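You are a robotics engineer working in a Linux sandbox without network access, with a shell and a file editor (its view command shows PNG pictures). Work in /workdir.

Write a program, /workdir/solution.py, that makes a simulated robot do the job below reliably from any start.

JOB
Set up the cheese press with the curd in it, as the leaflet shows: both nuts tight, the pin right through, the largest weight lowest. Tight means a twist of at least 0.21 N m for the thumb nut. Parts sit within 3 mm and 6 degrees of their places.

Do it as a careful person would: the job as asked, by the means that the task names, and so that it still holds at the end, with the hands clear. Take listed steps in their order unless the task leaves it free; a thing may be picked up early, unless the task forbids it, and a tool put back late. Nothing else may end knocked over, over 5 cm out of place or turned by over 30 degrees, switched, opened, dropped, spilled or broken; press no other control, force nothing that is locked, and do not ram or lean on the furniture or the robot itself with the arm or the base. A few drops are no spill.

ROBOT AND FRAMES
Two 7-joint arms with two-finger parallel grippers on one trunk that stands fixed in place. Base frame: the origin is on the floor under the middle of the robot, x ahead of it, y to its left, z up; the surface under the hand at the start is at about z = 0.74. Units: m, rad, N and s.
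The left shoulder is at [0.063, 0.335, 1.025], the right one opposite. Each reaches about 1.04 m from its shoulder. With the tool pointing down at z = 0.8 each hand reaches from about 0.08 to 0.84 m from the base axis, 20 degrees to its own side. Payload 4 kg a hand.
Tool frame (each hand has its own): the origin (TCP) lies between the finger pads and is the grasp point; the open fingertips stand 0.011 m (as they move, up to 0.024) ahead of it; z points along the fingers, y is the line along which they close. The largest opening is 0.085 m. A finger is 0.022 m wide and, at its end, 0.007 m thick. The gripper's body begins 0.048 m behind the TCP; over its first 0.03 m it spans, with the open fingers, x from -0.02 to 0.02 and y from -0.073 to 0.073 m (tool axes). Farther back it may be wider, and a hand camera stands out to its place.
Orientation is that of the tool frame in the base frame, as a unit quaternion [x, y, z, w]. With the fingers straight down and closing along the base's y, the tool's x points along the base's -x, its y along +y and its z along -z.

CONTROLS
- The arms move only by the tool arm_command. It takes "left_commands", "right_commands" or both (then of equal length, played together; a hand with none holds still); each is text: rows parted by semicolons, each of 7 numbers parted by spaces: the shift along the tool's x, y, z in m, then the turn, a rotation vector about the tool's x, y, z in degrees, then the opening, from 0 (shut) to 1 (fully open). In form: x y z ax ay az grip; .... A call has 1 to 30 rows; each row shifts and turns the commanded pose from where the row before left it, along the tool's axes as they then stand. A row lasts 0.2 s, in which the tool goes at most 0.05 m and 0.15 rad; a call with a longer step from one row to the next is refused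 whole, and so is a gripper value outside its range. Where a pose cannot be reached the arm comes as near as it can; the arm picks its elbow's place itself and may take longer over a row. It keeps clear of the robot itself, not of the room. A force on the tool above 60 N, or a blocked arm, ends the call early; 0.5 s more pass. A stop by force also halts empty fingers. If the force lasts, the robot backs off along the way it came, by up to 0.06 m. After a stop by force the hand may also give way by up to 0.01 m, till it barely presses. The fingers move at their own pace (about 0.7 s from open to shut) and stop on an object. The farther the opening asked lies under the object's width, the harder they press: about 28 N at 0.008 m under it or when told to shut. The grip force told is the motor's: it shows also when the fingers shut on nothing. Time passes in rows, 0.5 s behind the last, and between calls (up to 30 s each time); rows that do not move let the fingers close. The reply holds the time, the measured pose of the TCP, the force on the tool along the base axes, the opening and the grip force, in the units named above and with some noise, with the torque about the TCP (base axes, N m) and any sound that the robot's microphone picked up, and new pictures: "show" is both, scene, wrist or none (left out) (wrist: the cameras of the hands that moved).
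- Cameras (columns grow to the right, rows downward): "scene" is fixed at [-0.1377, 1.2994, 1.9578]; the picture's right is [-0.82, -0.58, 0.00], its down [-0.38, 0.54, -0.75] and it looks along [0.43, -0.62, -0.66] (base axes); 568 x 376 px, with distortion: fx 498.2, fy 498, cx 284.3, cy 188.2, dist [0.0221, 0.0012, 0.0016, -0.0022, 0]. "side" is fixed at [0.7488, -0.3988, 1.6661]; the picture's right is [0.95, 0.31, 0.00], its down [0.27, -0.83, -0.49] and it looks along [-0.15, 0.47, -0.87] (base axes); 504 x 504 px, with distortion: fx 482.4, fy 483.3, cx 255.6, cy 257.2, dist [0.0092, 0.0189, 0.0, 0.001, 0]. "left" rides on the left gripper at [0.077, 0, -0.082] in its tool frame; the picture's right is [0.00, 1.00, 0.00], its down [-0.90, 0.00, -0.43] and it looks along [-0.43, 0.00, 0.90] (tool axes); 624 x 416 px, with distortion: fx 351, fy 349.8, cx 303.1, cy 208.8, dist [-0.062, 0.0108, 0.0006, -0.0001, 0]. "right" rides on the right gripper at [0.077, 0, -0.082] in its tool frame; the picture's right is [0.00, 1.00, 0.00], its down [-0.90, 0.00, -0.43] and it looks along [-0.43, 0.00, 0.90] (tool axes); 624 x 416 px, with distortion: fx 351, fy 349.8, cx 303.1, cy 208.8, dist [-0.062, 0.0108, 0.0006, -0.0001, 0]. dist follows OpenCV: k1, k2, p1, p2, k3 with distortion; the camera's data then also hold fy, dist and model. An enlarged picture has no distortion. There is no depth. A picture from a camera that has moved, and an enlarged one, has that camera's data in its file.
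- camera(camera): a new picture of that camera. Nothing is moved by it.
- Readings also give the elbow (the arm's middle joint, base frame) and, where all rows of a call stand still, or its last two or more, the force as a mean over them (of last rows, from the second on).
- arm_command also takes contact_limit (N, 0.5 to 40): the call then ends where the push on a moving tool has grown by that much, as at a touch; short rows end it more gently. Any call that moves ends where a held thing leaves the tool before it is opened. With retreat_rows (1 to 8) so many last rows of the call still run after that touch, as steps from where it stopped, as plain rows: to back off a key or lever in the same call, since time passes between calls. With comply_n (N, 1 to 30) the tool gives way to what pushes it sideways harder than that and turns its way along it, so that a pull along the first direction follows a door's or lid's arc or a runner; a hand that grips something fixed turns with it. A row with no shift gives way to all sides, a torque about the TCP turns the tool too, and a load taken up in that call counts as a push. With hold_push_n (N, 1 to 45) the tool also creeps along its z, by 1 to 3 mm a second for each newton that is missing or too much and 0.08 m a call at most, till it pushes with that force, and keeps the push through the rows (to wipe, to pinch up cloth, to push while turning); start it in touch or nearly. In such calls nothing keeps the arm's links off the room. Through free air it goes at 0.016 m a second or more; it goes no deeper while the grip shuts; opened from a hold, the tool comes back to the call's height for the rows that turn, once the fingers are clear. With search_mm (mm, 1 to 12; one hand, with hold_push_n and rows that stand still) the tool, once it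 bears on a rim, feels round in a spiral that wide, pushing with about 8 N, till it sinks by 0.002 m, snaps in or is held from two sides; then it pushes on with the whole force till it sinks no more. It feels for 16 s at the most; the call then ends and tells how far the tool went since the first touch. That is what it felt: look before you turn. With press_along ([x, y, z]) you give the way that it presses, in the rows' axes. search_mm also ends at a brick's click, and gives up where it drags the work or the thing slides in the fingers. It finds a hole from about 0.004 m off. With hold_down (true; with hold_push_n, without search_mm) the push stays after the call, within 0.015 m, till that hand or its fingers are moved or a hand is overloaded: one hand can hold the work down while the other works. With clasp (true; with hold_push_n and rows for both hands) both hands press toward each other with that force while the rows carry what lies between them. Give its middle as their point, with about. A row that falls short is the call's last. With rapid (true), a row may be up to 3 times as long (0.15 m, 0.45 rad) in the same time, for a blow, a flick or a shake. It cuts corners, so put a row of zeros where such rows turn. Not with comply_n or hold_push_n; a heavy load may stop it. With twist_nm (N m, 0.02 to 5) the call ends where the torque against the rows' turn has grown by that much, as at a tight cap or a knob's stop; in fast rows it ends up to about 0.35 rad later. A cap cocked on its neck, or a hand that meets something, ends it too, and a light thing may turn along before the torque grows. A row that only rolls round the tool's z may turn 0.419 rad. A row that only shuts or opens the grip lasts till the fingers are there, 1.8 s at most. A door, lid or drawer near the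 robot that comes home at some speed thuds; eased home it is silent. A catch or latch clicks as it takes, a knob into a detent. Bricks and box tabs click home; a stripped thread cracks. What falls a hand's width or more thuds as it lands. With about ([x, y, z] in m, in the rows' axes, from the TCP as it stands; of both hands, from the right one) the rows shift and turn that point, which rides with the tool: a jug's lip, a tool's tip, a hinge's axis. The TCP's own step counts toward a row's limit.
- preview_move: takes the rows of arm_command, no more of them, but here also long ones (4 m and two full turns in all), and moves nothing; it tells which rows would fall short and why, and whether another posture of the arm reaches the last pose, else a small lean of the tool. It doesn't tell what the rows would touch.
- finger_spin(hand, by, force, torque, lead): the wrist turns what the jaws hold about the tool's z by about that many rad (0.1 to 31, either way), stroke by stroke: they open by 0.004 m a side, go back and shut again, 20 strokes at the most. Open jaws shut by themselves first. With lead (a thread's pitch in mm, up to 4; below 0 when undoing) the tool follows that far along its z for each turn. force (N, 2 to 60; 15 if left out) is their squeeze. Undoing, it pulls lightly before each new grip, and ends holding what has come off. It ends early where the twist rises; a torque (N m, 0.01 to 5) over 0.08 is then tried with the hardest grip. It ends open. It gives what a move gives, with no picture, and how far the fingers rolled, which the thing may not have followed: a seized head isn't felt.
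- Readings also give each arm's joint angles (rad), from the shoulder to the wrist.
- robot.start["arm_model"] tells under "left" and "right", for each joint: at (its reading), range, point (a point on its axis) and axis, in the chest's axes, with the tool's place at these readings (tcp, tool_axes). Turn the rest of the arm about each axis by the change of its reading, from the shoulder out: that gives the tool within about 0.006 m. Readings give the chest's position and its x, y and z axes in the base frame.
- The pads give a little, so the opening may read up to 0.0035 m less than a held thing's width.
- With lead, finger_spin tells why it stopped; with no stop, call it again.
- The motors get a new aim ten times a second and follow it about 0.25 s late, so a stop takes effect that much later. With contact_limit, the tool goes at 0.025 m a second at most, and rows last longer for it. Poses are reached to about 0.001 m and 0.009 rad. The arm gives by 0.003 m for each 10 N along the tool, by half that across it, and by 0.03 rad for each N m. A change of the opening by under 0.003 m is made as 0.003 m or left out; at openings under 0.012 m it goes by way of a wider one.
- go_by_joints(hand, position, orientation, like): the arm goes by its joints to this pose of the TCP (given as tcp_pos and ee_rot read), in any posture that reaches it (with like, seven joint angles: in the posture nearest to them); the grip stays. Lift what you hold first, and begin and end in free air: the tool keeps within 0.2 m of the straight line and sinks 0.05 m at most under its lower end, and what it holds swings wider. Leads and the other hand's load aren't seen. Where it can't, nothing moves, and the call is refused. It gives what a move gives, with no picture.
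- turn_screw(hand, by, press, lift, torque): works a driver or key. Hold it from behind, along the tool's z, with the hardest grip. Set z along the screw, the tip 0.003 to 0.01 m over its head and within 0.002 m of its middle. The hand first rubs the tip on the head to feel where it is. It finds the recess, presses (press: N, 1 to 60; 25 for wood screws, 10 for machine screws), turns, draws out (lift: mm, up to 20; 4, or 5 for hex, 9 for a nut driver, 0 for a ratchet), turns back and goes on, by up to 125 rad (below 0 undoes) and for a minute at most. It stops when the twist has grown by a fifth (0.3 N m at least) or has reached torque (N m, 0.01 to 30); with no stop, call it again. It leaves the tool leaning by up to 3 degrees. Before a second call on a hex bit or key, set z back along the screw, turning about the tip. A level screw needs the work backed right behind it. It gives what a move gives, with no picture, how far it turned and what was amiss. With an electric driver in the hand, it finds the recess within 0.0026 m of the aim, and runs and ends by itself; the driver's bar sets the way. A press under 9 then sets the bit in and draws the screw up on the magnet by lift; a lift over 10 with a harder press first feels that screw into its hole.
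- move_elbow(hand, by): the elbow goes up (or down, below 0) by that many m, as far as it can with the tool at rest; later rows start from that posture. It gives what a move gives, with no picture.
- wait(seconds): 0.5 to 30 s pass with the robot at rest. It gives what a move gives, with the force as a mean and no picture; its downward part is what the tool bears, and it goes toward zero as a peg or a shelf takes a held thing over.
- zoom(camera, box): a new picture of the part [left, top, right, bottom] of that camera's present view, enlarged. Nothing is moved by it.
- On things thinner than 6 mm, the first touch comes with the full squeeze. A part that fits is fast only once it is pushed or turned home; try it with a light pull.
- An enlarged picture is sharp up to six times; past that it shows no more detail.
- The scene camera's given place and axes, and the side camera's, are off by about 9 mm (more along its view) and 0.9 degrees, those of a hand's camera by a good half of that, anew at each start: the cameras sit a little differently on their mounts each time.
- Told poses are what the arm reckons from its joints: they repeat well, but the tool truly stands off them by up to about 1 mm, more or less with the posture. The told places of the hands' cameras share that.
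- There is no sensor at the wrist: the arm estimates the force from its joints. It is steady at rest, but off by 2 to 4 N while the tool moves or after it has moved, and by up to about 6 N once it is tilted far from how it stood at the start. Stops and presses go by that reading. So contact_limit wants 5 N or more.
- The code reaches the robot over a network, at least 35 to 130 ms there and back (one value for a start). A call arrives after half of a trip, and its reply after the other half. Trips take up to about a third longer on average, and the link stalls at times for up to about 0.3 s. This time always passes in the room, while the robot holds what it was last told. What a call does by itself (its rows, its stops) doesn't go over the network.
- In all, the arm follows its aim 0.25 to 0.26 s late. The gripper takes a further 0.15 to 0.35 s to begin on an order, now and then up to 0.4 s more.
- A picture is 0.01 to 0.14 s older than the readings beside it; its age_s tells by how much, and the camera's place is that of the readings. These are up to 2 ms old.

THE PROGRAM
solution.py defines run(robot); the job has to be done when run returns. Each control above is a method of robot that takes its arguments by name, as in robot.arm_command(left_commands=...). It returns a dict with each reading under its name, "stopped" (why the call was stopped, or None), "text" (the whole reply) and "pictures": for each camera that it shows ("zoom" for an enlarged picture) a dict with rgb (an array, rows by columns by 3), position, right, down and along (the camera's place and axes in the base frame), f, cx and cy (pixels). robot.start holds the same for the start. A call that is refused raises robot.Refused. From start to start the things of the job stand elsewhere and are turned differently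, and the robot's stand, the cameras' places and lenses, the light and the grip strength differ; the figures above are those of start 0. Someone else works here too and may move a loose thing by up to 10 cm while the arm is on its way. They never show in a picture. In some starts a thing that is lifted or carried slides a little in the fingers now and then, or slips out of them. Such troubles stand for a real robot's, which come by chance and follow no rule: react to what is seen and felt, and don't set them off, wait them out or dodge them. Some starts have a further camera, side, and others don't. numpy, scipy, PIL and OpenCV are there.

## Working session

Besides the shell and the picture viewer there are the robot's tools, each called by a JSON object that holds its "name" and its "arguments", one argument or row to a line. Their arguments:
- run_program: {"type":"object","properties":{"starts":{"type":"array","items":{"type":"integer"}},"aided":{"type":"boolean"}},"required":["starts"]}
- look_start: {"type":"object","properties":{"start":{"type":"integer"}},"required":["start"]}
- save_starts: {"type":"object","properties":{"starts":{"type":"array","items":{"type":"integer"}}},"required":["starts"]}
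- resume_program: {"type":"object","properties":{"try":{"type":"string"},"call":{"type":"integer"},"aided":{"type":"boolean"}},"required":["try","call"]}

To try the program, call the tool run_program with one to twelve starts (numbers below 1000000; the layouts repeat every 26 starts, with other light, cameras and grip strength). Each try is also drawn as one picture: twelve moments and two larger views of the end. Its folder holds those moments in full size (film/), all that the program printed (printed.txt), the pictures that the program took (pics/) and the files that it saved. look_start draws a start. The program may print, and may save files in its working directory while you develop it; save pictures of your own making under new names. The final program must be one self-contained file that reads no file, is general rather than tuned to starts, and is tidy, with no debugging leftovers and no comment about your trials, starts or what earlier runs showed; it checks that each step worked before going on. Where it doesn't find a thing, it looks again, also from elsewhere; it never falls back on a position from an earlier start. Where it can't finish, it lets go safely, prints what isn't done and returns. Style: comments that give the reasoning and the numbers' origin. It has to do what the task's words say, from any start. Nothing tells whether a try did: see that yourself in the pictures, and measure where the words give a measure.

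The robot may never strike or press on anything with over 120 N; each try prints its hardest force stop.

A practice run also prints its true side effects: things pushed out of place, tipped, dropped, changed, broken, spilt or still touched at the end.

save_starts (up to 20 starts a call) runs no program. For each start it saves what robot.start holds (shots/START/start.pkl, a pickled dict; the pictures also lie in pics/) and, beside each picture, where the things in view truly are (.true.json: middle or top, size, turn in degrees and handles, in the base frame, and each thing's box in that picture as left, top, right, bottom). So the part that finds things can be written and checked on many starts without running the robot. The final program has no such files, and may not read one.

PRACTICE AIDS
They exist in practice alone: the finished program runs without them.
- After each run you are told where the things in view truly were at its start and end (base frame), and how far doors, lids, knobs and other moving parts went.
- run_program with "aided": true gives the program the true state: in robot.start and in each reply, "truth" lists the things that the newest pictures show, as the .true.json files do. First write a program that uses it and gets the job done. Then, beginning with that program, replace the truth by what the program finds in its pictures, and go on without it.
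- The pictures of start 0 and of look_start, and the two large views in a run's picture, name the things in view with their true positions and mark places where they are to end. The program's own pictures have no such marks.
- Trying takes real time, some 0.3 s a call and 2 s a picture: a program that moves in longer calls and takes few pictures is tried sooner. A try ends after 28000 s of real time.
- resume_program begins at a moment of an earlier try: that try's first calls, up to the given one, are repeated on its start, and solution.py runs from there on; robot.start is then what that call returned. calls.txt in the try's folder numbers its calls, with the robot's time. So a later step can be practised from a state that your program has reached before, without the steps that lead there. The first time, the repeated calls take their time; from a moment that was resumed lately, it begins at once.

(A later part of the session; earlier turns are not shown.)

View /workdir/dev/v.png

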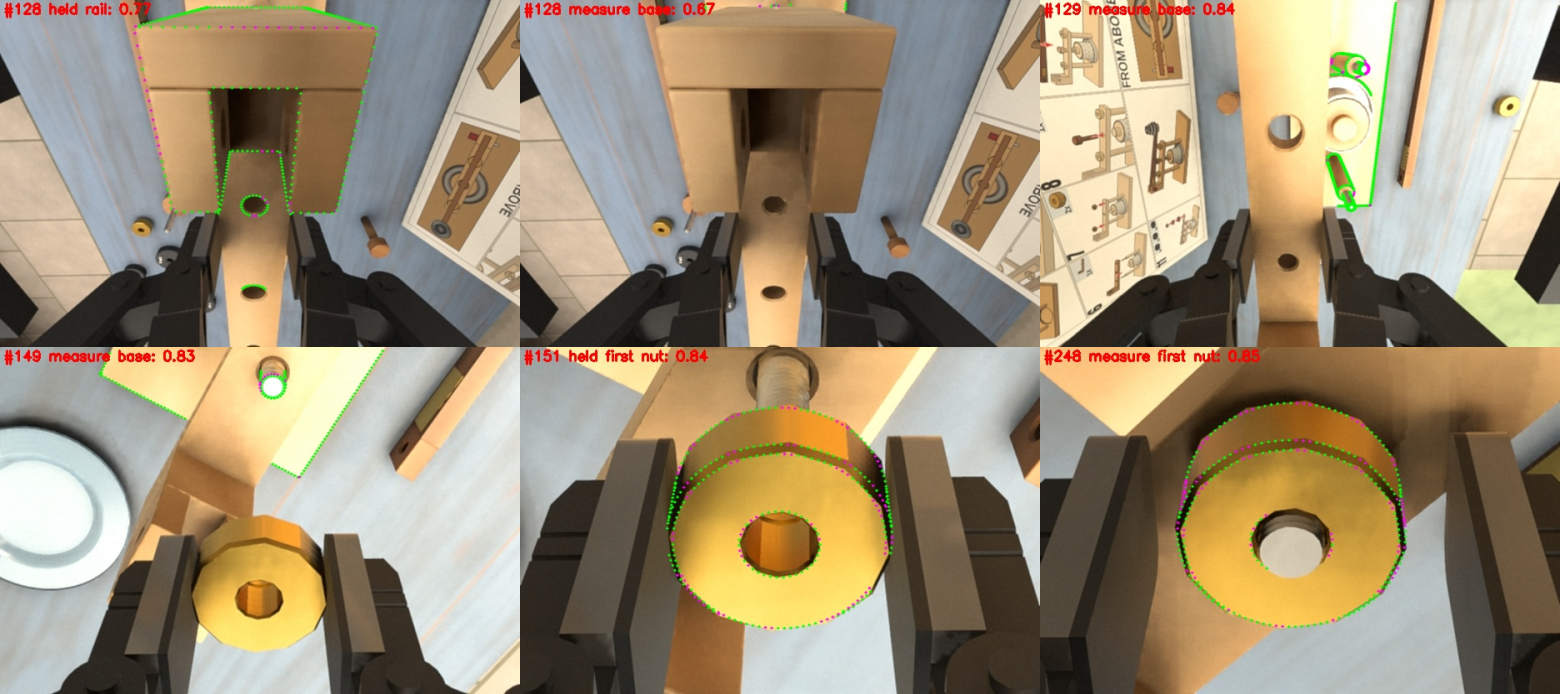

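```bash
cd /workdir; ls; ls src dev; wc -l src/*.py dev/*.py; cat src/00_head.py src/10_geometry.py src/20_parts.py
```

```text
__pycache__
dev
pics
runs
shots
solution.py
src
start0
dev:
b
ba.py
ba009.pkl
build.sh
geo.py
jf.py
jf2.py
jf3.py
jf4.py
jfL.pkl
kin.py
ld.py
lg.py
lib0.py
log.py
m0.png
m12.png
m18.png
m24.png
m6.png
models0.py
mont.py
mz.py
resume.pkl
roll.pkl
rs.py
s18.png
s7.png
src.py
t1.py
t2.py
t_curd.py
t_plan.py
t_stud.py
t_votes.py
tg.py
tr.py
trace.py
v.png
x_exp.py
x_job.py
x_survey.py

src:
00_head.py
10_geometry.py
20_parts.py
30_vision.py
40_hand.py
50_plan.py
60_bench.py
70_job.py
    15 src/00_head.py
   219 src/10_geometry.py
   169 src/20_parts.py
   266 src/30_vision.py
   243 src/40_hand.py
   100 src/50_plan.py
   162 src/60_bench.py
   208 src/70_job.py
    38 dev/ba.py
    49 dev/geo.py
    65 dev/jf.py
    29 dev/jf2.py
    40 dev/jf3.py
    61 dev/jf4.py
    16 dev/kin.py
    12 dev/ld.py
    15 dev/lg.py
    22 dev/lib0.py
    21 dev/log.py
    52 dev/models0.py
    17 dev/mont.py
    20 dev/mz.py
     6 dev/rs.py
     3 dev/src.py
    20 dev/t1.py
    17 dev/t2.py
    25 dev/t_curd.py
    26 dev/t_plan.py
     8 dev/t_stud.py
    19 dev/t_votes.py
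    11 dev/tg.py
    16 dev/tr.py
    22 dev/trace.py
    29 dev/x_exp.py
    35 dev/x_job.py
    25 dev/x_survey.py
  2101 total
"""Set up the cheese press as its leaflet shows."""

import collections
import functools
import itertools
import math

import cv2
import numpy as np
from scipy import ndimage
from scipy.spatial import Delaunay, cKDTree
from scipy.spatial.transform import Rotation

PIXEL_CENTRE = 0.5

# ---------------------------------------------------------------- frames

MM = 0.001
DEG = math.pi / 180
X, Y, Z = np.eye(3)


def unit(v):
    v = np.asarray(v, float)
    return v / np.linalg.norm(v, axis=-1, keepdims=True)


def frame(origin=(0, 0, 0), turn=None):
    """4 x 4 pose from an origin and a rotation matrix."""
    pose = np.eye(4)
    pose[:3, 3] = origin
    if turn is not None:
        pose[:3, :3] = turn
    return pose


def spin(vector):
    """Rotation matrix of a rotation vector."""
    return cv2.Rodrigues(np.asarray(vector, float))[0]


def turn_of(matrix):
    """Rotation vector of a rotation matrix."""
    return Rotation.from_matrix(matrix[:3, :3]).as_rotvec()


def level(origin, yaw=0.0):
    """Pose of an upright thing."""
    return frame(origin, spin(Z * yaw))


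def yaw_of(pose):
    return math.atan2(pose[1, 0], pose[0, 0])


def tilt_of(pose):
    return math.acos(min(1.0, max(-1.0, pose[2, 2])))


def wrap(angle, period=2 * math.pi):
    return (angle + period / 2) % period - period / 2


def inverse(pose):
    return frame(-pose[:3, :3].T @ pose[:3, 3], pose[:3, :3].T)


def apply(pose, points):
    return np.asarray(points) @ pose[:3, :3].T + pose[:3, 3]


def shifted(pose, by):
    return frame(pose[:3, 3] + by, pose[:3, :3])


def turned(pose, vector, pivot):
    turn = spin(vector)
    return frame(pivot + turn @ (pose[:3, 3] - pivot), turn @ pose[:3, :3])


def gap(a, b):
    """Distance between the origins of two poses."""
    return float(np.linalg.norm(a[:3, 3] - b[:3, 3]))


# ---------------------------------------------------------------- shapes

class Shape:
    """A part as boxes and rods, for hiding and clearance, and as the edges that show in a picture.

    It is built in millimetres and answers in metres.
    """

    def __init__(self, step=1.5, squash=1.0):
        self.step, self.scale = step, np.array([1, squash, 1])  # a soft part looks narrower between the pads
        self.boxes, self.rods, self.sides = [], [], []
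        self.points, self.tangents = np.zeros((0, 3)), np.zeros((0, 3))

    def _add(self, points, tangents):
        self.points = np.vstack([self.points, points * MM])
        self.tangents = np.vstack([self.tangents, np.broadcast_to(tangents, points.shape)])
        return self

    def _shares(self, length, least):
        count = max(least, round(length / self.step + 0.013))
        return (np.arange(count)[:, None] + 0.5) / count

    def line(self, *corners):
        corners = np.array(corners, float)
        for a, b in zip(corners, corners[1:]):
            self._add(a + self._shares(np.linalg.norm(b - a), 2) * (b - a), unit(b - a))
        return self

    def ring(self, centre, radius, axis=2):
        u, v = np.eye(3)[(axis + 1) % 3], np.eye(3)[(axis + 2) % 3]
        angle = 2 * math.pi * self._shares(2 * math.pi * radius, 24)
        cos, sin = np.cos(angle), np.sin(angle)
        return self._add(np.array(centre, float) + radius * (cos * u + sin * v), cos * v - sin * u)

    def box(self, xs, ys, zs, edges=True):
        spans = np.sort(np.array([xs, ys, zs], float))
        self.boxes.append((spans.mean(1) * MM, np.diff(spans)[:, 0] / 2 * MM))
        if edges:
            for axis in range(3):
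                for u, v in itertools.product(spans[(axis + 1) % 3], spans[(axis + 2) % 3]):
                    self.line(*(np.roll([end, u, v], axis) for end in spans[axis]))
        return self

    def rod(self, span, radius, at=(0, 0), axis=2, bore=0.0, bevel=(0, 0), edges=True):
        """A cylinder or tube along an axis. A bevel of None leaves that end's rim out of the edges."""
        def on_axis(along):
            return np.roll([along, at[0], at[1]], axis).astype(float)

        self.rods.append((on_axis(np.mean(span)) * MM, axis, (span[1] - span[0]) / 2 * MM, radius * MM, bore * MM))
        if edges:
            low, high = span[0] + (bevel[0] or 0), span[1] - (bevel[1] or 0)
            for end, shoulder, cut in zip(span, (low, high), bevel):
                if cut is not None:
                    self.ring(on_axis(shoulder), radius, axis)
                if cut:
                    self.ring(on_axis(end), radius - cut, axis)
            spine = on_axis(low) + self._shares(high - low, 2) * (on_axis(high) - on_axis(low))
            self.sides.append((spine * MM, np.eye(3)[axis], radius * MM))
        return self

    def wires(self):
        """Points along the edges of all solids, for telling how near they come to another shape."""
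        wire = Shape(4)
        for centre, half in self.boxes:
            spans = np.c_[centre - half, centre + half] / MM
            wire.box(*spans)._add(np.array(list(itertools.product(*spans))), X)
        for centre, axis, half, radius, _ in self.rods:
            for along in np.linspace(-half, half, 2 + int(half / (5 * MM))):
                wire.ring((centre + along * np.eye(3)[axis]) / MM, radius / MM, axis)
        return wire.points

    def middle(self):
        return (self.wires.max(0) + self.wires.min(0)) / 2

    def half(self):
        return self.wires.max(0) - self.middle

    def edges(self, eye):
        """Points and tangents of all edges, with the rods' outlines as seen from eye (own frame)."""
        points, tangents = [self.points], [self.tangents]
        for spine, axis, radius in self.sides:
            out = eye / self.scale - spine[0]
            out -= axis * (out @ axis)
            far = max(np.linalg.norm(out), radius * 1.001)
            cos = radius / far
            for sign in (-1, 1):
                offset = radius * (cos * out + sign * math.sqrt(1 - cos * cos) * np.cross(axis, out)) / far
                points.append(spine + offset)
                tangents.append(np.broadcast_to(axis, spine.shape))
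        return np.vstack(points) * self.scale, np.vstack(tangents) * self.scale

    def hides(self, eye, points, shrink):
        """Which of the points lie behind the solids, shrunk so that their own surface stays visible."""
        eye, rays = eye / self.scale, (points - eye) / self.scale
        rays = np.where(np.abs(rays) < 1e-9, 1e-9, rays)
        hidden = np.zeros(len(points), bool)
        for centre, half in self.boxes:
            half = np.maximum(half - shrink, 1e-5)
            a, b = (centre - half - eye) / rays, (centre + half - eye) / rays
            hidden |= np.maximum(np.minimum(a, b).max(1), 0) < np.minimum(np.maximum(a, b).min(1), 1)
        for centre, axis, half, radius, bore in self.rods:
            start, across = eye - centre, [k for k in range(3) if k != axis]
            half = max(half - shrink, 1e-5)
            a, b = (-half - start[axis]) / rays[:, axis], (half - start[axis]) / rays[:, axis]
            speed = (rays[:, across] ** 2).sum(1)
            middle = -(rays[:, across] @ start[across]) / speed
            miss = start[across] @ start[across] - middle ** 2 * speed
            chord = np.sqrt(np.maximum((radius - shrink) ** 2 - miss, 0) / speed)
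            enter = np.maximum(np.maximum(np.minimum(a, b), middle - chord), 0)
            leave = np.minimum(np.minimum(np.maximum(a, b), middle + chord), 1)
            hit = enter < leave
            if bore:
                chord = np.sqrt(np.maximum((bore + shrink) ** 2 - miss, 0) / speed)
                hit &= (enter < middle - chord) | (leave > middle + chord)
            hidden |= hit
        return hidden

    def distance(self, points):
        """Signed distance of points (own frame) from the solids."""
        def outside(excess):
            return np.linalg.norm(np.maximum(excess, 0), axis=1) + np.minimum(excess.max(1), 0)

        best = np.full(len(points), np.inf)
        for centre, half in self.boxes:
            best = np.minimum(best, outside(np.abs(points - centre) - half))
        for centre, axis, half, radius, bore in self.rods:
            local = points - centre
            out = np.linalg.norm(np.delete(local, axis, 1), axis=1)
            radial = np.maximum(out - radius, bore - out) if bore else out - radius
            best = np.minimum(best, outside(np.c_[radial, np.abs(local[:, axis]) - half]))
        return best


def clearance(shape, pose, others, enough):
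    """How near a shape comes to other things, pairs of shape and pose; no more than enough is told."""
    least = enough
    for other, place in others:
        relative = inverse(place) @ pose
        apart = np.abs(apply(relative, shape.middle) - other.middle) - np.abs(relative[:3, :3]) @ shape.half - other.half
        if apart.max() < enough:
            for a, b, into in ((shape, other, relative), (other, shape, inverse(relative))):
                points = apply(into, a.wires)
                points = points[(np.abs(points - b.middle) < b.half + enough).all(1)]
                if len(points):
                    least = min(least, b.distance(points).min())
    return least
# ---------------------------------------------------------------- parts

# All sizes are in millimetres, measured on close pictures of the parts. Each part's frame has z up
# from its underside as it stands in the finished press.

TABLE = 0.74


def base_shape():
    """Origin under the recess; the long end, over which the weights hang, is +x."""
    shape = Shape(2).box((-140, 180), (-60, 60), (0, 20)).ring((0, 0, 20), 49.5).ring((0, 0, 18.5), 48)
    for x in (-64, 64):
        shape.rod((20, 115), 9, at=(x, 0)).rod((115, 145), 4, at=(x, 0), bevel=(None, 0.5))
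    return shape


def rail_shape():
    """Origin under the plunger's hole; the fork is at -x."""
    end, back, front, slot, floor = -137, -129.2, -105.3, 6.75, 40.2
    shape = Shape().box((end, 82), (-16, 16), (0, 14), edges=False)
    shape.box((end, front), (-16, 16), (0, floor), edges=False).box((end, back), (-16, 16), (0, 65), edges=False)
    for side in (-1, 1):
        y, inner = side * 16, side * slot
        shape.box((end, front), (inner, y), (0, 65), edges=False)
        shape.line((end, y, 0), (82, y, 0), (82, y, 14), (front, y, 14), (front, y, 65), (end, y, 65), (end, y, 0))
        shape.line((front, y, 65), (front, inner, 65), (back, inner, 65), (back, 0, 65))
        shape.line((front, inner, 65), (front, inner, floor), (front, 0, floor))
        shape.ring((side * 64, 0, 14), 5.77).ring((-117.3, y, 53), 4.76, axis=1)
    for x, z in ((end, 0), (end, 65), (82, 0), (82, 14), (front, 14)):
        shape.line((x, -16, z), (x, 16, z))
    return shape.ring((0, 0, 14), 7.8)


def arm_shape():
    """Origin under the eye; it tapers toward the pan with its peg at +x."""
    shape = Shape().box((-11.5, 13), (-6, 6), (0, 24), edges=False).box((13, 267.5), (-6, 6), (0, 12), edges=False)
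    for share in (0.125, 0.375, 0.625, 0.875):
        shape.box((13, 13 + 223 * share), (-6, 6), (0, 24 - 12 * share), edges=False)
    for y in (-6, 6):
        shape.line((250, y, 0), (-11.5, y, 0), (-11.5, y, 24), (13, y, 24), (236, y, 12), (250, y, 12))
        shape.ring((0, y, 12), 4.77, axis=1)
    for z in (0, 24):
        shape.line((-11.5, -6, z), (-11.5, 6, z))
    return shape.rod((0, 12), 18, at=(267.5, 0)).rod((12, 58), 4, at=(267.5, 0), bevel=(None, 1.5))


def polygon(sides, radius, phase=0.0):
    angles = (np.arange(sides + 1) + phase) * 2 * math.pi / sides
    return list(zip(radius * np.cos(angles), radius * np.sin(angles)))


def pin_shape():
    """Origin where the shaft leaves the eight-sided head; the shaft points along z."""
    shape = Shape(0.8).rod((0, 38), 3, bevel=(None, None)).rod((-18, 0), 7.5, edges=False).ring((0, 0, 42), 1.5)
    corners = polygon(8, 7.5 / math.cos(math.pi / 8), 0.5)
    for z in (-18, 0):
        shape.line(*[(x, y, z) for x, y in corners])
    for x, y in corners[:-1]:
        shape.line((x, y, -18), (x, y, 0))
    return shape


def nut_shape():
    """A twelve-sided head on a collar; its corners stand only 0.5 mm over its flats, so it is drawn round."""
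    shape = Shape(0.8).rod((4.8, 14), 13.7, bore=4.4, bevel=(0, 0.8)).rod((0, 4.8), 8, bore=4.4, edges=False)
    return shape.ring((0, 0, 14), 4.9)


def curd_shape(width=56):
    return Shape(1, width / 56).rod((0, 42), 28, bevel=(3, 3))


def weight_shape(radius):
    return Shape(1).rod((0, 12), radius, bore=4.75, bevel=(1.2, 1.2)).ring((0, 0, 12), 6.25).ring((0, 0, 10.5), 4.75)


def card_shape():
    """The leaflet, an A3 sheet on a board; origin at its lower edge, x up the sheet."""
    shape = Shape(4).box((0, 297), (-210, 210), (-10, 0), edges=False)
    return shape.line((297, -210, 0), (0, -210, 0), (0, 210, 0), (297, 210, 0))


def holder_shape():
    """A wooden stand with a socket and a cradle for the pin. It is not needed, but is in the way."""
    shape = Shape().box((-50, -10), (-12, 28), (0, 26)).ring((-30, 8, 26), 7).box((-10, 50), (-12, 28), (0, 8))
    shape.box((10, 40), (6, 28), (8, 17)).box((19, 31), (-28, -12), (0, 12.5))
    return shape.box((17, 21), (6, 28), (17, 22)).box((29, 33), (6, 28), (17, 22))


SHAPES = {
    "leaflet": card_shape(),
    "holder": holder_shape(),
    "saucer": Shape(2).rod((0, 5), 45, edges=False).rod((5, 14), 55, bore=40, bevel=(None, 0)),
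    "base": base_shape(),
    "dish": (Shape(1).rod((0, 18), 47, bore=44.4).ring((0, 0, 18), 44.4)
             .rod((4, 9), 29.3, bevel=(0, 2.2)).rod((0, 4), 44.4, edges=False)),
    "mould": Shape(1).rod((0, 58), 33.5, bore=30).ring((0, 0, 58), 31).ring((0, 0, 57), 30),
    "curd": curd_shape(),
    "follower": Shape(1).rod((0, 12), 29, bevel=(None, 0)).rod((12, 28), 13, bevel=(0, 1)),
    "rail": rail_shape(),
    "first nut": nut_shape(),
    "second nut": nut_shape(),
    "plunger": Shape(1).rod((0, 48), 6, bevel=(None, None)).rod((48, 62), 12, bevel=(0, 1)),
    "arm": arm_shape(),
    "pin": pin_shape(),
    "large weight": weight_shape(27),
    "middle weight": weight_shape(22.5),
    "small weight": weight_shape(18.5),
}
ROUND = set(SHAPES) - {"leaflet", "holder", "base", "rail", "arm"}  # their turn about their own z does not matter


class Part:
    """Where a part belongs and how it is held. Lengths are given in millimetres and kept in metres.

    on, seat  the thing that locates it, and its origin's place in that thing's frame
    depth     how far it slides along its way in from the first possible touch to its seat
    marks     the points of that thing which have to be seen for aiming
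    width     its size between the pads, which close along its y
    spots     where it may be pinched, the best first
    dip       how far below a spot the fingertips may reach
    lean      how far the tool may lean about the closing line, in degrees
    play      the room between it and each open pad
    early     how far short of its seat the fingers let go
    """

    def __init__(self, on, seat, depth, marks, width, spots, dip, lean=45, play=8, early=0,
                 turn=None, way=-Z, down=-Z):
        self.on, self.seat, self.lean = on, frame(np.array(seat) * MM, turn), lean * DEG
        self.depth, self.width, self.dip, self.early = depth * MM, width * MM, dip * MM, early * MM
        self.marks, self.spots = np.array(marks) * MM, np.array(spots) * MM
        self.opening = min(width + 2 * play, 85) * MM
        self.way, self.down = way, down  # in its own frame


def circle(radius, z, x=0):
    return [(x + u, v, z) for u, v in polygon(8, radius)[:-1]]


def nut(x):
    return Part("base", (x, 0, 129), 16, circle(4, 145, x), 27.4, [(0, 0, 9.4)], 7, lean=35, play=6)


def weight(radius, below):
    return Part("arm", (267.5, 0, 12 + below), 46 - below, circle(4, 58, 267.5), 2 * radius, [(0, 0, 6)], 3.7)


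# In the leaflet's order.
PARTS = {
    # The dish is wider than the jaws open, so it is taken by its wall.
    "dish": Part("base", (0, 0, 15), 5, circle(49.5, 20), 4, [(0, 45, 14)], 6, lean=20, play=5),
    "mould": Part("dish", (0, 0, 4), 5, circle(29.3, 9), 67, [(0, 0, 43), (0, 0, 51)], 8, play=7),
    "curd": Part("mould", (0, 0, 5), 53, circle(31, 58), 56, [(0, 0, 34)], 6, lean=25, early=27),
    "follower": Part("mould", (0, 0, 47), 11, circle(31, 58), 26, [(0, 0, 20)], 6),
    # The fork puts the rail's centre of mass near x = -56.
    "rail": Part("base", (0, 0, 115), 30, circle(4, 145, -64) + circle(4, 145, 64), 32,
                 [(-48, 0, 7), (-32, 0, 7), (-64, 0, 7)], 4.7),
    "first nut": nut(-64),
    "second nut": nut(64),
    "plunger": Part("rail", (0, 0, -21), 35, circle(7.8, 14), 24, [(0, 0, 55)], 11, lean=55),
    "arm": Part("rail", (-117.3, 0, 41), 24, [(x, y, 65) for x in (-129, -106) for y in (-7, 7)], 12,
                [(80, 0, 10), (100, 0, 10), (60, 0, 10)], 7.5),
    # The pin goes in from the side with the label. The pads stay behind the face of its head.
    "pin": Part("rail", (-117.3, -16, 53), 42, [(x, y, 65) for x in (-137, -106) for y in (-16, 16)], 15,
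                [(0, 0, -13.5), (0, 0, -18)], 5.3, play=6, turn=np.c_[-Z, -X, Y], way=Z, down=X),
    "large weight": weight(27, 0),
    "middle weight": weight(22.5, 12),
    "small weight": weight(18.5, 24),
}
```

```bash
cd /workdir; cat src/30_vision.py src/40_hand.py
```

```text
# ---------------------------------------------------------------- pictures

def in_sight(eye, points, things, margin):
    """Which points are not hidden from an eye by things that are thickened by a margin."""
    seen = np.ones(len(points), bool)
    rays = unit(points - eye)
    for shape, pose in things:
        toward = apply(pose, shape.middle) - eye
        near = seen & (np.linalg.norm(np.cross(rays, toward), axis=1) < np.linalg.norm(shape.half) + 3 * MM)
        if near.any():
            back = inverse(pose)
            seen[near] = ~shape.hides(apply(back, eye), apply(back, points[near]), -margin)
    return seen


class View:
    """One picture, freed of distortion, with the pose of its camera and the edges found in it."""

    BINS = 8  # directions into which edges are sorted for a search

    def __init__(self, picture, pose):
        self.pose, self.back, self.eye = pose, inverse(pose), pose[:3, 3]
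        self.f = float(picture["f"])
        self.centre = np.array([picture["cx"], picture["cy"]], float) - PIXEL_CENTRE
        rgb = np.ascontiguousarray(picture["rgb"])
        if picture.get("dist") is not None:
            def matrix(fy):
                return np.array([[self.f, 0, self.centre[0]], [0, fy, self.centre[1]], [0, 0, 1]])

            rgb = cv2.undistort(rgb, matrix(picture.get("fy", self.f)), np.array(picture["dist"], float),
                                None, matrix(self.f))
        self.rgb = rgb
        self.size = np.array(rgb.shape[1::-1])
        self.screens = []  # (shape, pose) of things that hide a part of the picture

    def project(self, points):
        local = apply(self.back, points)
        return self.centre + self.f * local[..., :2] / np.maximum(local[..., 2:], 1e-3)

    def onto(self, pixels, height):
        """Where the rays of these pixels meet a level plane."""
        rays = np.c_[(pixels - self.centre) / self.f, np.ones(len(pixels))] @ self.pose[:3, :3].T
        return self.eye + rays * (height - self.eye[2]) / np.minimum(rays[:, 2:], -1e-3)

    def inside(self, pixels, border=3):
        return ((pixels >= border) & (pixels <= self.size - 1 - border)).all(-1)

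    def shows(self, points, others=(), margin=0.3 * MM):
        """Which points are in the picture and not behind the hand or one of the other things."""
        return self.inside(self.project(points)) & in_sight(self.eye, points, [*self.screens, *others], margin)

    def edgels(self):
        """Places (to a fraction of a pixel), normal angles and strengths of the colour edges."""
        smooth = cv2.GaussianBlur(self.rgb.astype(np.float32), (0, 0), 0.9)
        gx, gy = (cv2.Scharr(smooth, -1, *order, scale=1 / 32) for order in ((1, 0), (0, 1)))
        xx, yy, xy = (gx * gx).sum(2), (gy * gy).sum(2), (gx * gy).sum(2)
        strength = np.sqrt((xx + yy + np.hypot(xx - yy, 2 * xy)) / 2)
        angle = np.arctan2(2 * xy, xx - yy) / 2
        nx, ny = np.cos(angle), np.sin(angle)
        u, v = np.meshgrid(*(np.arange(n, dtype=np.float32) for n in self.size))
        ahead, behind = (cv2.remap(strength, u + k * nx, v + k * ny, cv2.INTER_LINEAR) for k in (1, -1))
        # The median strength is that of grain and noise; a real edge stands well above it.
        ridge = (strength > max(2.5, 3.5 * np.median(strength))) & (strength >= ahead) & (strength > behind)
        a, b, s = ahead[ridge], behind[ridge], strength[ridge]
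        offset = (a - b) / (2 * (2 * s - a - b))
        return np.c_[u[ridge] + offset * nx[ridge], v[ridge] + offset * ny[ridge]], angle[ridge], s

    @staticmethod
    def key(pixels, angles):
        """Search key in which 10 degrees between two edges count like 1.4 pixels."""
        return np.c_[pixels, 4 * np.cos(2 * angles), 4 * np.sin(2 * angles)]

    def tree(self):
        return cKDTree(self.key(*self.edgels[:2]))

    def distances(self):
        """For each direction, every pixel's distance from the nearest edge that runs that way."""
        places, angles, _ = self.edgels
        cells = np.clip(np.rint(places).astype(int), 0, self.size - 1)
        maps = []
        for k in range(self.BINS):
            empty = np.ones(self.rgb.shape[:2], np.uint8)
            chosen = cells[np.abs(wrap(angles - k * math.pi / self.BINS, math.pi)) < math.pi / self.BINS]
            empty[chosen[:, 1], chosen[:, 0]] = 0
            maps.append(np.pad(cv2.distanceTransform(empty, cv2.DIST_L2, 5)[1:-1, 1:-1], 1, constant_values=99))
        return np.array(maps)


def outline(view, shape, pose, others=()):
    """The shape's visible edge points, their pixels and the angles of their normals in the picture."""
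    eye = apply(inverse(pose), view.eye)
    points, tangents = shape.edges(eye)
    keep = ~shape.hides(eye, points, 0.35 * MM)
    points, tangents = apply(pose, points[keep]), tangents[keep] @ pose[:3, :3].T
    keep = view.shows(points, others)
    points, tangents = points[keep], tangents[keep]
    pixels = view.project(points)
    along = view.project(points + 1e-4 * tangents) - pixels
    return points, pixels, np.arctan2(along[:, 0], -along[:, 1])


class Freedom:
    """The ways in which a pose may differ from a guess: shifts along and turns about given axes."""

    def __init__(self, shifts, turns=(), pivot=(0, 0, 0)):
        """shifts and turns are vectors as long as the largest difference expected; pivot is in the part."""
        self.shifts = np.array([*shifts, *(0 * X for _ in turns)], float)
        self.turns = np.array([*(0 * X for _ in shifts), *turns], float)
        self.pivot = np.array(pivot, float)

    def moved(self, pose, amounts):
        return shifted(turned(pose, amounts @ self.turns, apply(pose, self.pivot)), amounts @ self.shifts)

    def flow(self, view, pose, points):
        """How each point's pixel moves with each freedom: points x 2 x freedoms."""
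        arms = points - apply(pose, self.pivot)
        steps = self.shifts + np.cross(self.turns, arms[:, None])
        return (view.project(points[:, None] + 1e-3 * steps) - view.project(points)[:, None]).transpose(0, 2, 1) * 1e3


def search(sights, pose, freedom, others=(), keep=3):
    """Try a grid over the whole freedom and return the few poses that lie best on the pictures' edges."""
    data = []
    for view, shape in sights:
        points, pixels, angles = outline(view, shape, pose, others)
        pick = np.unique(np.linspace(0, len(points) - 1, min(len(points), 260 // len(sights))).astype(int))
        if len(pick):
            bins = np.rint(angles[pick] * View.BINS / math.pi).astype(int) % View.BINS
            data.append((view, pixels[pick], bins, freedom.flow(view, pose, points[pick])))
    if not data:
        return []
    reach = np.sqrt(np.mean(np.concatenate([(flow ** 2).sum(1) for *_, flow in data]), 0))

    def scores(amounts, tolerance):
        total = np.zeros(len(amounts))
        for view, pixels, bins, flow in data:
            u, v = (np.clip(np.rint(pixels[:, k] + amounts @ flow[:, k].T), 0, view.size[k] - 1).astype(np.int32)
                    for k in (0, 1))
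            total += np.maximum(1 - view.distances[bins, v, u] / tolerance, 0).sum(1)
        return total

    def grid(axes):
        return np.stack(np.meshgrid(*axes, indexing="ij"), -1).reshape(-1, len(axes))

    step = 1.5
    while np.prod(2 * np.ceil(reach / step) + 1) > 12000:
        step *= 1.15
    amounts = grid([np.linspace(-1, 1, 2 * int(math.ceil(r / step)) + 1) for r in reach])
    score = scores(amounts, 1.5 + step)
    found = []
    for _ in range(4 * keep):
        best, size = amounts[np.argmax(score)], step
        score[(np.abs((amounts - best) * reach) < 1.6 * step).all(1)] = -1
        while size > 0.8:
            size /= 1.6
            near = best + grid([[0, -1, 1]] * len(reach)) * size / np.maximum(reach, size)
            best = near[np.argmax(scores(near, 1.5 + size))]
        found.append(best)
    found = np.array(found)
    return [freedom.moved(pose, best) for best in found[np.argsort(-scores(found, 2.0))[:keep]]]


def matches(view, pixels, angles):
    """Offsets along the normals to the nearest edges that run the same way, and the distances to them."""
    far, index = view.tree.query(view.key(pixels, angles))
    normals = np.c_[np.cos(angles), np.sin(angles)]
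    return ((view.edgels[0][index] - pixels) * normals).sum(1), far, normals


Fit = collections.namedtuple("Fit", "pose support seen")


def refine(sights, pose, freedom, others=(), tolerances=(4, 3, 2, 1.5, 1.2, 1.2)):
    """Pull the outline onto the nearest edges. The support is the share of it that then lies on one."""
    total = np.zeros(len(freedom.shifts))
    support, seen = 0.0, 0
    for tolerance in tolerances:
        # A weak pull toward the guess keeps in place what the pictures leave open.
        normal, right = np.eye(len(total)) * 0.5, -0.5 * total
        support, seen = 0.0, 0
        for view, shape in sights:
            points, pixels, angles = outline(view, shape, pose, others)
            if not len(points) or not len(view.edgels[0]):
                continue
            offsets, far, normals = matches(view, pixels, angles)
            near = far < tolerance + 2
            weights = near / (1 + (2 * offsets / tolerance) ** 2) ** 2
            slopes = np.einsum("nk,nkf->nf", normals, freedom.flow(view, pose, points))
            normal += slopes.T @ (slopes * weights[:, None])
            right += slopes.T @ (offsets * weights)
            slack = max(1.0, 0.25 * MM * view.f / np.linalg.norm(points[0] - view.eye))
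            support += np.sum((far < slack + 2) * np.clip(1.5 - np.abs(offsets) / slack, 0, 1))
            seen += len(points)
        amounts = np.linalg.solve(normal, right)
        total += amounts
        pose = freedom.moved(pose, amounts)
    return Fit(pose, support / max(seen, 1), seen)


def locate(sights, pose, freedom, others=(), keep=3):
    """The pose within the freedom that the pictures support best; sights are pairs of view and shape."""
    fits = [refine(sights, start, freedom, others) for start in search(sights, pose, freedom, others, keep)]
    return max(fits, key=lambda fit: fit.support * math.sqrt(fit.seen), default=Fit(pose, 0.0, 0))


def unexplained(view, known):
    """The strong edges of a picture that do not lie on the hand or on known things. Grain is weaker."""
    pixels, angles, strengths = view.edgels
    pixels, angles = pixels[strengths > 9], angles[strengths > 9]
    keep = view.shows(view.onto(pixels, TABLE), known, 2.5 * MM)
    return pixels[keep], angles[keep]


def red_spot(views):
    """Where on the table the pin's head is. Nothing else has more red in it than green and blue together."""
    places = []
    for view in views:
        red, green, blue = cv2.split(cv2.GaussianBlur(view.rgb.astype(np.float32), (0, 0), 1.2))
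        _, _, stats, centres = cv2.connectedComponentsWithStats((red > 1.05 * (green + blue + 20)).astype(np.uint8))
        places += [(size, view.onto(centre[None], TABLE + 12 * MM)[0]) for size, centre in zip(stats[1:, 4], centres[1:])]
    # The leaflet shows it too, but smaller and in a different place from each eye.
    return max((place for size, place in places if size > 15), default=None,
               key=lambda place: sum(size for size, other in places if np.linalg.norm(other - place) < 0.02))


def votes(edges, shape, rest, area, any_turn, count):
    """Poses within an area of the table for which most edges vote; edges holds view, pixels and angles.

    rest is the thing's pose as it lies anywhere. Every piece of edge in a picture is taken in turn
    for every level edge of the shape, which gives the thing's turn and place.
    """
    cell, turns = 3 * MM, 1 if any_turn else 120
    rest = shifted(rest, -apply(rest, shape.middle) * [1, 1, 0])
    eye = apply(inverse(rest), Z * (TABLE + 0.44))
    points, tangents = shape.edges(eye)
    keep = ~shape.hides(eye, points, 0.35 * MM) & (np.abs(tangents @ rest[2, :3]) < 0.5)
    points, tangents = apply(rest, points[keep]), tangents[keep] @ rest[:3, :3].T
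    if any_turn:  # one point stands for each ring
        rings = np.rint(np.c_[np.hypot(points[:, 0], points[:, 1]), points[:, 2]] / (0.5 * MM))
        pick = np.unique(rings, axis=0, return_index=True)[1]
    else:
        pick = np.linspace(0, len(points) - 1, 80).astype(int)
    low = np.array(area[0])
    size = (turns, *np.ceil((area[1] - low) / cell).astype(int))
    ballots = []
    for view, pixels, angles in edges:
        ahead = pixels + np.c_[-np.sin(angles), np.cos(angles)]
        for point, tangent in zip(points[pick], tangents[pick]):
            places = view.onto(pixels, point[2])
            along = view.onto(ahead, point[2]) - places
            yaws = np.arctan2(along[:, 1], along[:, 0]) - math.atan2(tangent[1], tangent[0])
            for yaw in (yaws, yaws + math.pi):
                arm = np.exp(1j * yaw) * complex(*point[:2])
                cells = np.c_[np.rint(yaw * turns / (2 * math.pi)) % turns,
                              (places[:, :2] - np.c_[arm.real, arm.imag] - low) // cell].astype(int)
                ballots.append(np.ravel_multi_index(cells[((cells >= 0) & (cells < size)).all(1)].T, size))
    tally = np.bincount(np.concatenate(ballots), minlength=np.prod(size)).reshape(size).astype(np.float32)
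    tally = ndimage.gaussian_filter(tally, (0.6, 0.7, 0.7), mode=("wrap", "constant", "constant"), truncate=2)
    best, best_turn = tally.max(0), tally.argmax(0)
    peaks = np.argwhere((best == ndimage.maximum_filter(best, 7)) & (best > 0))
    peaks = peaks[np.argsort(-best[tuple(peaks.T)])[:count]]
    return [level([*(low + (peak + 0.5) * cell), 0], best_turn[tuple(peak)] * 2 * math.pi / turns) @ rest
            for peak in peaks]
# ---------------------------------------------------------------- hands

OPEN = 85 * MM
UPPER_ARM, FOREARM, WRIST = 0.421, 0.314, 0.31  # from the arm model; WRIST is from the wrist's centre to the TCP
LONGEST_STRETCH = 0.724  # shoulder to wrist; 11 mm short of the straight arm
LARGEST_BEND = 112 * DEG  # the wrist bends 117 degrees
LARGEST_ROLL = 160 * DEG  # the last joint turns 175 degrees either way

Posture = collections.namedtuple("Posture", "stretch heading lean elbow bend roll")


class Trouble(Exception):
    """A step did not go as it should."""


def fingertip(width):
    """How far the fingertips stand ahead of the TCP: the pads swing on links of 57 mm."""
    return math.sqrt((57.15 * MM) ** 2 - (width / 2 - 4.9 * MM) ** 2) - 32.5 * MM


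@functools.lru_cache(maxsize=None)
def hand_shape(opening, margin, whole=True):
    """The hand in its tool frame at an opening in mm, or only what stands before its own camera.

    The margin thickens all but the pads, whose place is known best.
    """
    shape = Shape(5)
    half, tip = opening / 2, fingertip(opening * MM) / MM

    def block(xs, ys, zs):
        shape.box(*((min(span) - margin, max(span) + margin) for span in (xs, ys, zs)))

    # The linkage widens from just behind the pad to its knuckle.
    heel, knuckle = np.array([half + 32, tip - 40]), np.array([63 + opening / 7.5, -58 - opening / 4])
    for side in (-1, 1):
        shape.box((-11, 11), (side * half, side * (half + 7.5)), (tip - 38, tip))
        shape.box((-8, 8), (side * (half + 7), side * (half + 13.5)), (tip - 38, tip - 5))
        block((-14, 14), (side * (half + margin), side * (half + 22)), (tip - 50, tip - 34))
        for k in range(3):
            z = (heel + (knuckle - heel) * k / 3)[1]
            y = max((heel + (knuckle - heel) * (k + 1) / 3)[0], heel[0])
            block((-19, 19), (side * (half * (2 - k) / 3 + margin), side * y), (-100, z))
    block((-30, 30), (-42, 42), (-100, -48))  # palm
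    if whole:
        block((-38, 38), (-38, 38), (-200, -100))  # wrist
        block((-54, -30), (-20, 20), (-122, -83))  # plug
        block((38, 99), (-16, 16), (-124, -80))  # camera on its stalk
        block((34, 77), (-48, 48), (-171, -137))  # bar on the wrist
    return shape


def pad_edges():
    """The edges of the open pads that the hand's own camera sees sharply (mm, tool frame)."""
    shape = Shape(0.5)
    for side in (-1, 1):
        def at(x, y, z):
            return x, side * (42.55 + y), 10 + z

        shape.box((-11, 11), (side * 42.55, side * 49.55), (-27, 7), edges=False)
        for y in (0.98, 6.05):
            shape.line(at(12.1, y, -36), at(12.1, y, -5))
        shape.line(at(12.1, 1.5, -37.8), at(12.1, 7, -37.8)).line(at(9.5, 1.5, -0.66), at(9.5, 7, -0.66))
        shape.line(at(-11, 0, -35), at(-11, 0, -5)).line(at(-7, -0.13, 0), at(7, -0.13, 0))
    return shape


def pointing(along, heading):
    """Orientation of a tool along a direction: leaned there from straight down with its x at a heading."""
    axis = np.cross(-Z, along)
    lean = spin(axis * math.atan2(np.linalg.norm(axis), -along[2]) / max(np.linalg.norm(axis), 1e-9))
    return lean @ spin(Z * heading) @ np.diag([1.0, -1.0, -1.0])


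def camera_pose(picture):
    u, _, vt = np.linalg.svd(np.c_[picture["right"], picture["down"], picture["along"]])
    return frame(picture["position"], u @ vt)


class Hand:
    """One arm with its gripper and its camera."""

    def __init__(self, robot, side):
        self.robot, self.side = robot, side
        self.note(robot.start)
        model = robot.start["arm_model"][side]
        chest = frame(robot.start["chest position"], np.array(robot.start["chest axes"]).T)
        self.shoulder = apply(chest, [*model["point"][0][:2], model["point"][1][2]])
        self.heading_sign = np.sign(model["axis"][0][2])  # the arms are mirror images
        self.roll_sign = np.sign(np.dot(model["axis"][6], model["tool_axes"][2]))
        outward = np.sign(self.shoulder[1])
        self.home = frame(self.shoulder + (0.38, outward * 0.21, 0.03), pointing(-Z, outward * 0.4))  # out of the way
        self.lens = robot.start["pictures"][side]
        self.picture_size = np.array(self.lens["rgb"].shape[1::-1])
        self.told_mount = inverse(self.pose) @ camera_pose(self.lens)
        self.mount = self.told_mount
        self.opening = min(self.width, OPEN)  # what the fingers were last told
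        self.load = None  # shape and pose in the tool frame of what they hold

    def note(self, reply):
        def reading(name):
            return np.array(reply[f"{self.side}_{name}"], float)

        self.reply = reply
        self.pose = frame(reading("tcp_pos"), Rotation.from_quat(reading("ee_rot")).as_matrix())
        self.force, self.torque = reading("ft_force"), reading("wrist_torque")
        self.width, self.squeeze = float(reading("gripper_width")), float(reading("grasp_force"))
        self.joints = reading("joint angles")

    # ------------------------------------------------------------ reach

    def posture(self, pose):
        """What a tool pose asks of this arm with its elbow up.

        heading is that of the wrist from the shoulder and lean that of the upper arm from the vertical.
        The roll is zero with the camera on the side away from the shoulder.
        """
        along = pose[:3, 2]
        reach = pose[:3, 3] - WRIST * along - self.shoulder
        stretch, heading = np.linalg.norm(reach), math.atan2(reach[1], reach[0])
        rise = math.asin(reach[2] / stretch)
        at_shoulder, at_wrist = (math.acos(np.clip((a * a + stretch ** 2 - b * b) / (2 * a * stretch), -1, 1))
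                                 for a, b in ((UPPER_ARM, FOREARM), (FOREARM, UPPER_ARM)))
        forearm = spin(Z * heading) @ [math.cos(rise - at_wrist), 0, math.sin(rise - at_wrist)]
        return Posture(stretch, heading, math.pi / 2 - rise - at_shoulder, at_shoulder + at_wrist,
                       math.acos(forearm @ along), yaw_of(pointing(along, heading).T @ pose[:3, :3]))

    def strain(self, pose):
        """What a pose costs this arm; infinite where it is out of reach.

        With the upper arm upright the first and third joints line up, and the shoulder may flip over.
        """
        stretch, _, lean, _, bend, roll = self.posture(pose)
        if not 0.27 < stretch < LONGEST_STRETCH or lean < 5 * DEG or bend > LARGEST_BEND or abs(roll) > LARGEST_ROLL:
            return math.inf
        excess = [(stretch - 0.69) / 0.02, (20 * DEG - lean) / (10 * DEG), (abs(roll) - 120 * DEG) / (30 * DEG)]
        return float(np.sum(np.maximum(excess, 0) ** 2))

    def between(self, start, goal):
        """The tool's pose at a share of the way; it swings round the side on which the last joint can follow."""
        change = goal[:3, :3] @ start[:3, :3].T
        swing = math.atan2(change[1, 0] - change[0, 1], change[0, 0] + change[1, 1])
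        if abs(swing) > 20 * DEG:
            joint = self.roll_sign * self.joints[6]
            before, after = self.posture(start), self.posture(goal)
            roll = before.roll
            if gap(start, self.pose) < 0.3 and abs(roll) > 130 * DEG:
                roll = joint + wrap(roll - joint)
            expected = after.heading - before.heading - (after.roll - roll)
            swing = expected + wrap(swing - expected)
        rest = turn_of(start[:3, :3].T @ spin(-Z * swing) @ goal[:3, :3])

        def at(share):
            return frame(start[:3, 3] + share * (goal[:3, 3] - start[:3, 3]),
                         spin(Z * swing * share) @ start[:3, :3] @ spin(rest * share))

        return at, abs(swing) + np.linalg.norm(rest)

    # ------------------------------------------------------------ moves

    def play(self, poses, **options):
        """Send a row for each pose; tell why the robot stopped, if it did."""
        rows, last = [], self.pose
        for pose in poses:
            step, last = inverse(last) @ pose, pose
            rows.append(" ".join(f"{v:.5f}" for v in (*step[:3, 3], *turn_of(step) / DEG, self.opening / OPEN)))
        for first in range(0, len(rows), 30):
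            self.note(self.robot.arm_command(**{f"{self.side}_commands": "; ".join(rows[first:first + 30])}, **options))
            if self.reply["stopped"]:
                break
        return self.reply["stopped"]

    def move(self, *goals, step=0.04, **options):
        """Go through poses in rows of at most step; a last still row lets the lagging arm catch up."""
        poses = [self.pose]
        for goal in goals:
            at, angle = self.between(poses[-1], goal)
            count = math.ceil(max(gap(poses[-1], goal) / step, angle / 0.14, 1))
            poses += [at((k + 1) / count) for k in range(count)]
        return self.play(poses[1:] + poses[-1:], **options)

    def unwind(self, goal):
        """Go to a pose in free air by the joints, ending with the elbow up and the shoulder untwisted."""
        _, heading, lean, elbow, bend, roll = self.posture(goal)
        like = [self.heading_sign * heading, lean, 0, elbow, 0, bend, self.roll_sign * roll]
        self.note(self.robot.go_by_joints(hand=self.side, position=goal[:3, 3].tolist(), like=[float(v) for v in like],
                                          orientation=Rotation.from_matrix(goal[:3, :3]).as_quat().tolist()))

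    def settle(self, goal, within=0.35 * MM):
        """Friction leaves the joints up to a millimetre short; asking again for the rest makes that up."""
        for _ in range(3):
            if gap(self.pose, goal) < within and np.linalg.norm(turn_of(inverse(self.pose) @ goal)) < 0.25 * DEG:
                break
            self.move(goal)

    def grip(self, opening):
        """A row that only moves the fingers lasts until they are there."""
        self.opening = min(max(opening, 0), OPEN)
        self.play([self.pose])

    # ------------------------------------------------------------ camera

    def fingers(self):
        return hand_shape(round(self.width / MM), 1, False)

    def view(self, picture):
        view = View(picture, self.pose @ self.mount)
        view.screens.append((self.fingers(), self.pose))
        return view

    def pixels(self, tool, points):
        """Where points would show in the plain picture from a tool pose, and their pixels per metre."""
        local = apply(inverse(tool @ self.mount), points)
        scale = self.lens["f"] / np.maximum(local[:, 2:], 0.02)
        return [self.lens["cx"], self.lens["cy"]] + local[:, :2] * scale, scale

    def picture(self):
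        return self.view(self.robot.camera(camera=self.side)["pictures"][self.side])

    def enlarged(self, box):
        return self.robot.zoom(camera=self.side, box=[int(v) for v in box])["pictures"]["zoom"]

    def look(self, points, margin):
        """A picture enlarged on these points and a margin round them."""
        pixels, scale = self.pixels(self.pose, points)
        size = self.picture_size
        low, high = np.clip([(pixels - margin * scale).min(0), (pixels + margin * scale).max(0)], 0, size)
        span = size * max(((high - low) / size).max(), 1 / 6)
        corner = np.clip((low + high - span) / 2, 0, size - span)
        return self.view(self.enlarged([*corner, *(corner + span)]))

    def calibrate(self):
        """The camera sits some millimetres off its told place; the open pads in its picture show how."""
        if self.width < OPEN - MM:
            self.grip(OPEN)
        size = np.tile(self.picture_size, 2)
        boxes = [(0.06, 0.615, 0.445, 1), (0.53, 0.615, 0.915, 1)]
        sights = [(View(self.enlarged(size * box), self.told_mount), pad_edges()) for box in boxes]
        fit = locate(sights, np.eye(4), Freedom(np.eye(3) * 14 * MM), keep=5)
        fit = refine(sights, fit.pose, Freedom(np.eye(3) * 2 * MM, np.eye(3) * 0.02), (), (8, 6, 4, 3, 2, 2, 1.5, 1, 1))
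        if fit.support < 0.6:
            raise Trouble(f"the {self.side} camera does not show its fingers")
        self.mount = inverse(fit.pose) @ self.told_mount
        return fit
```

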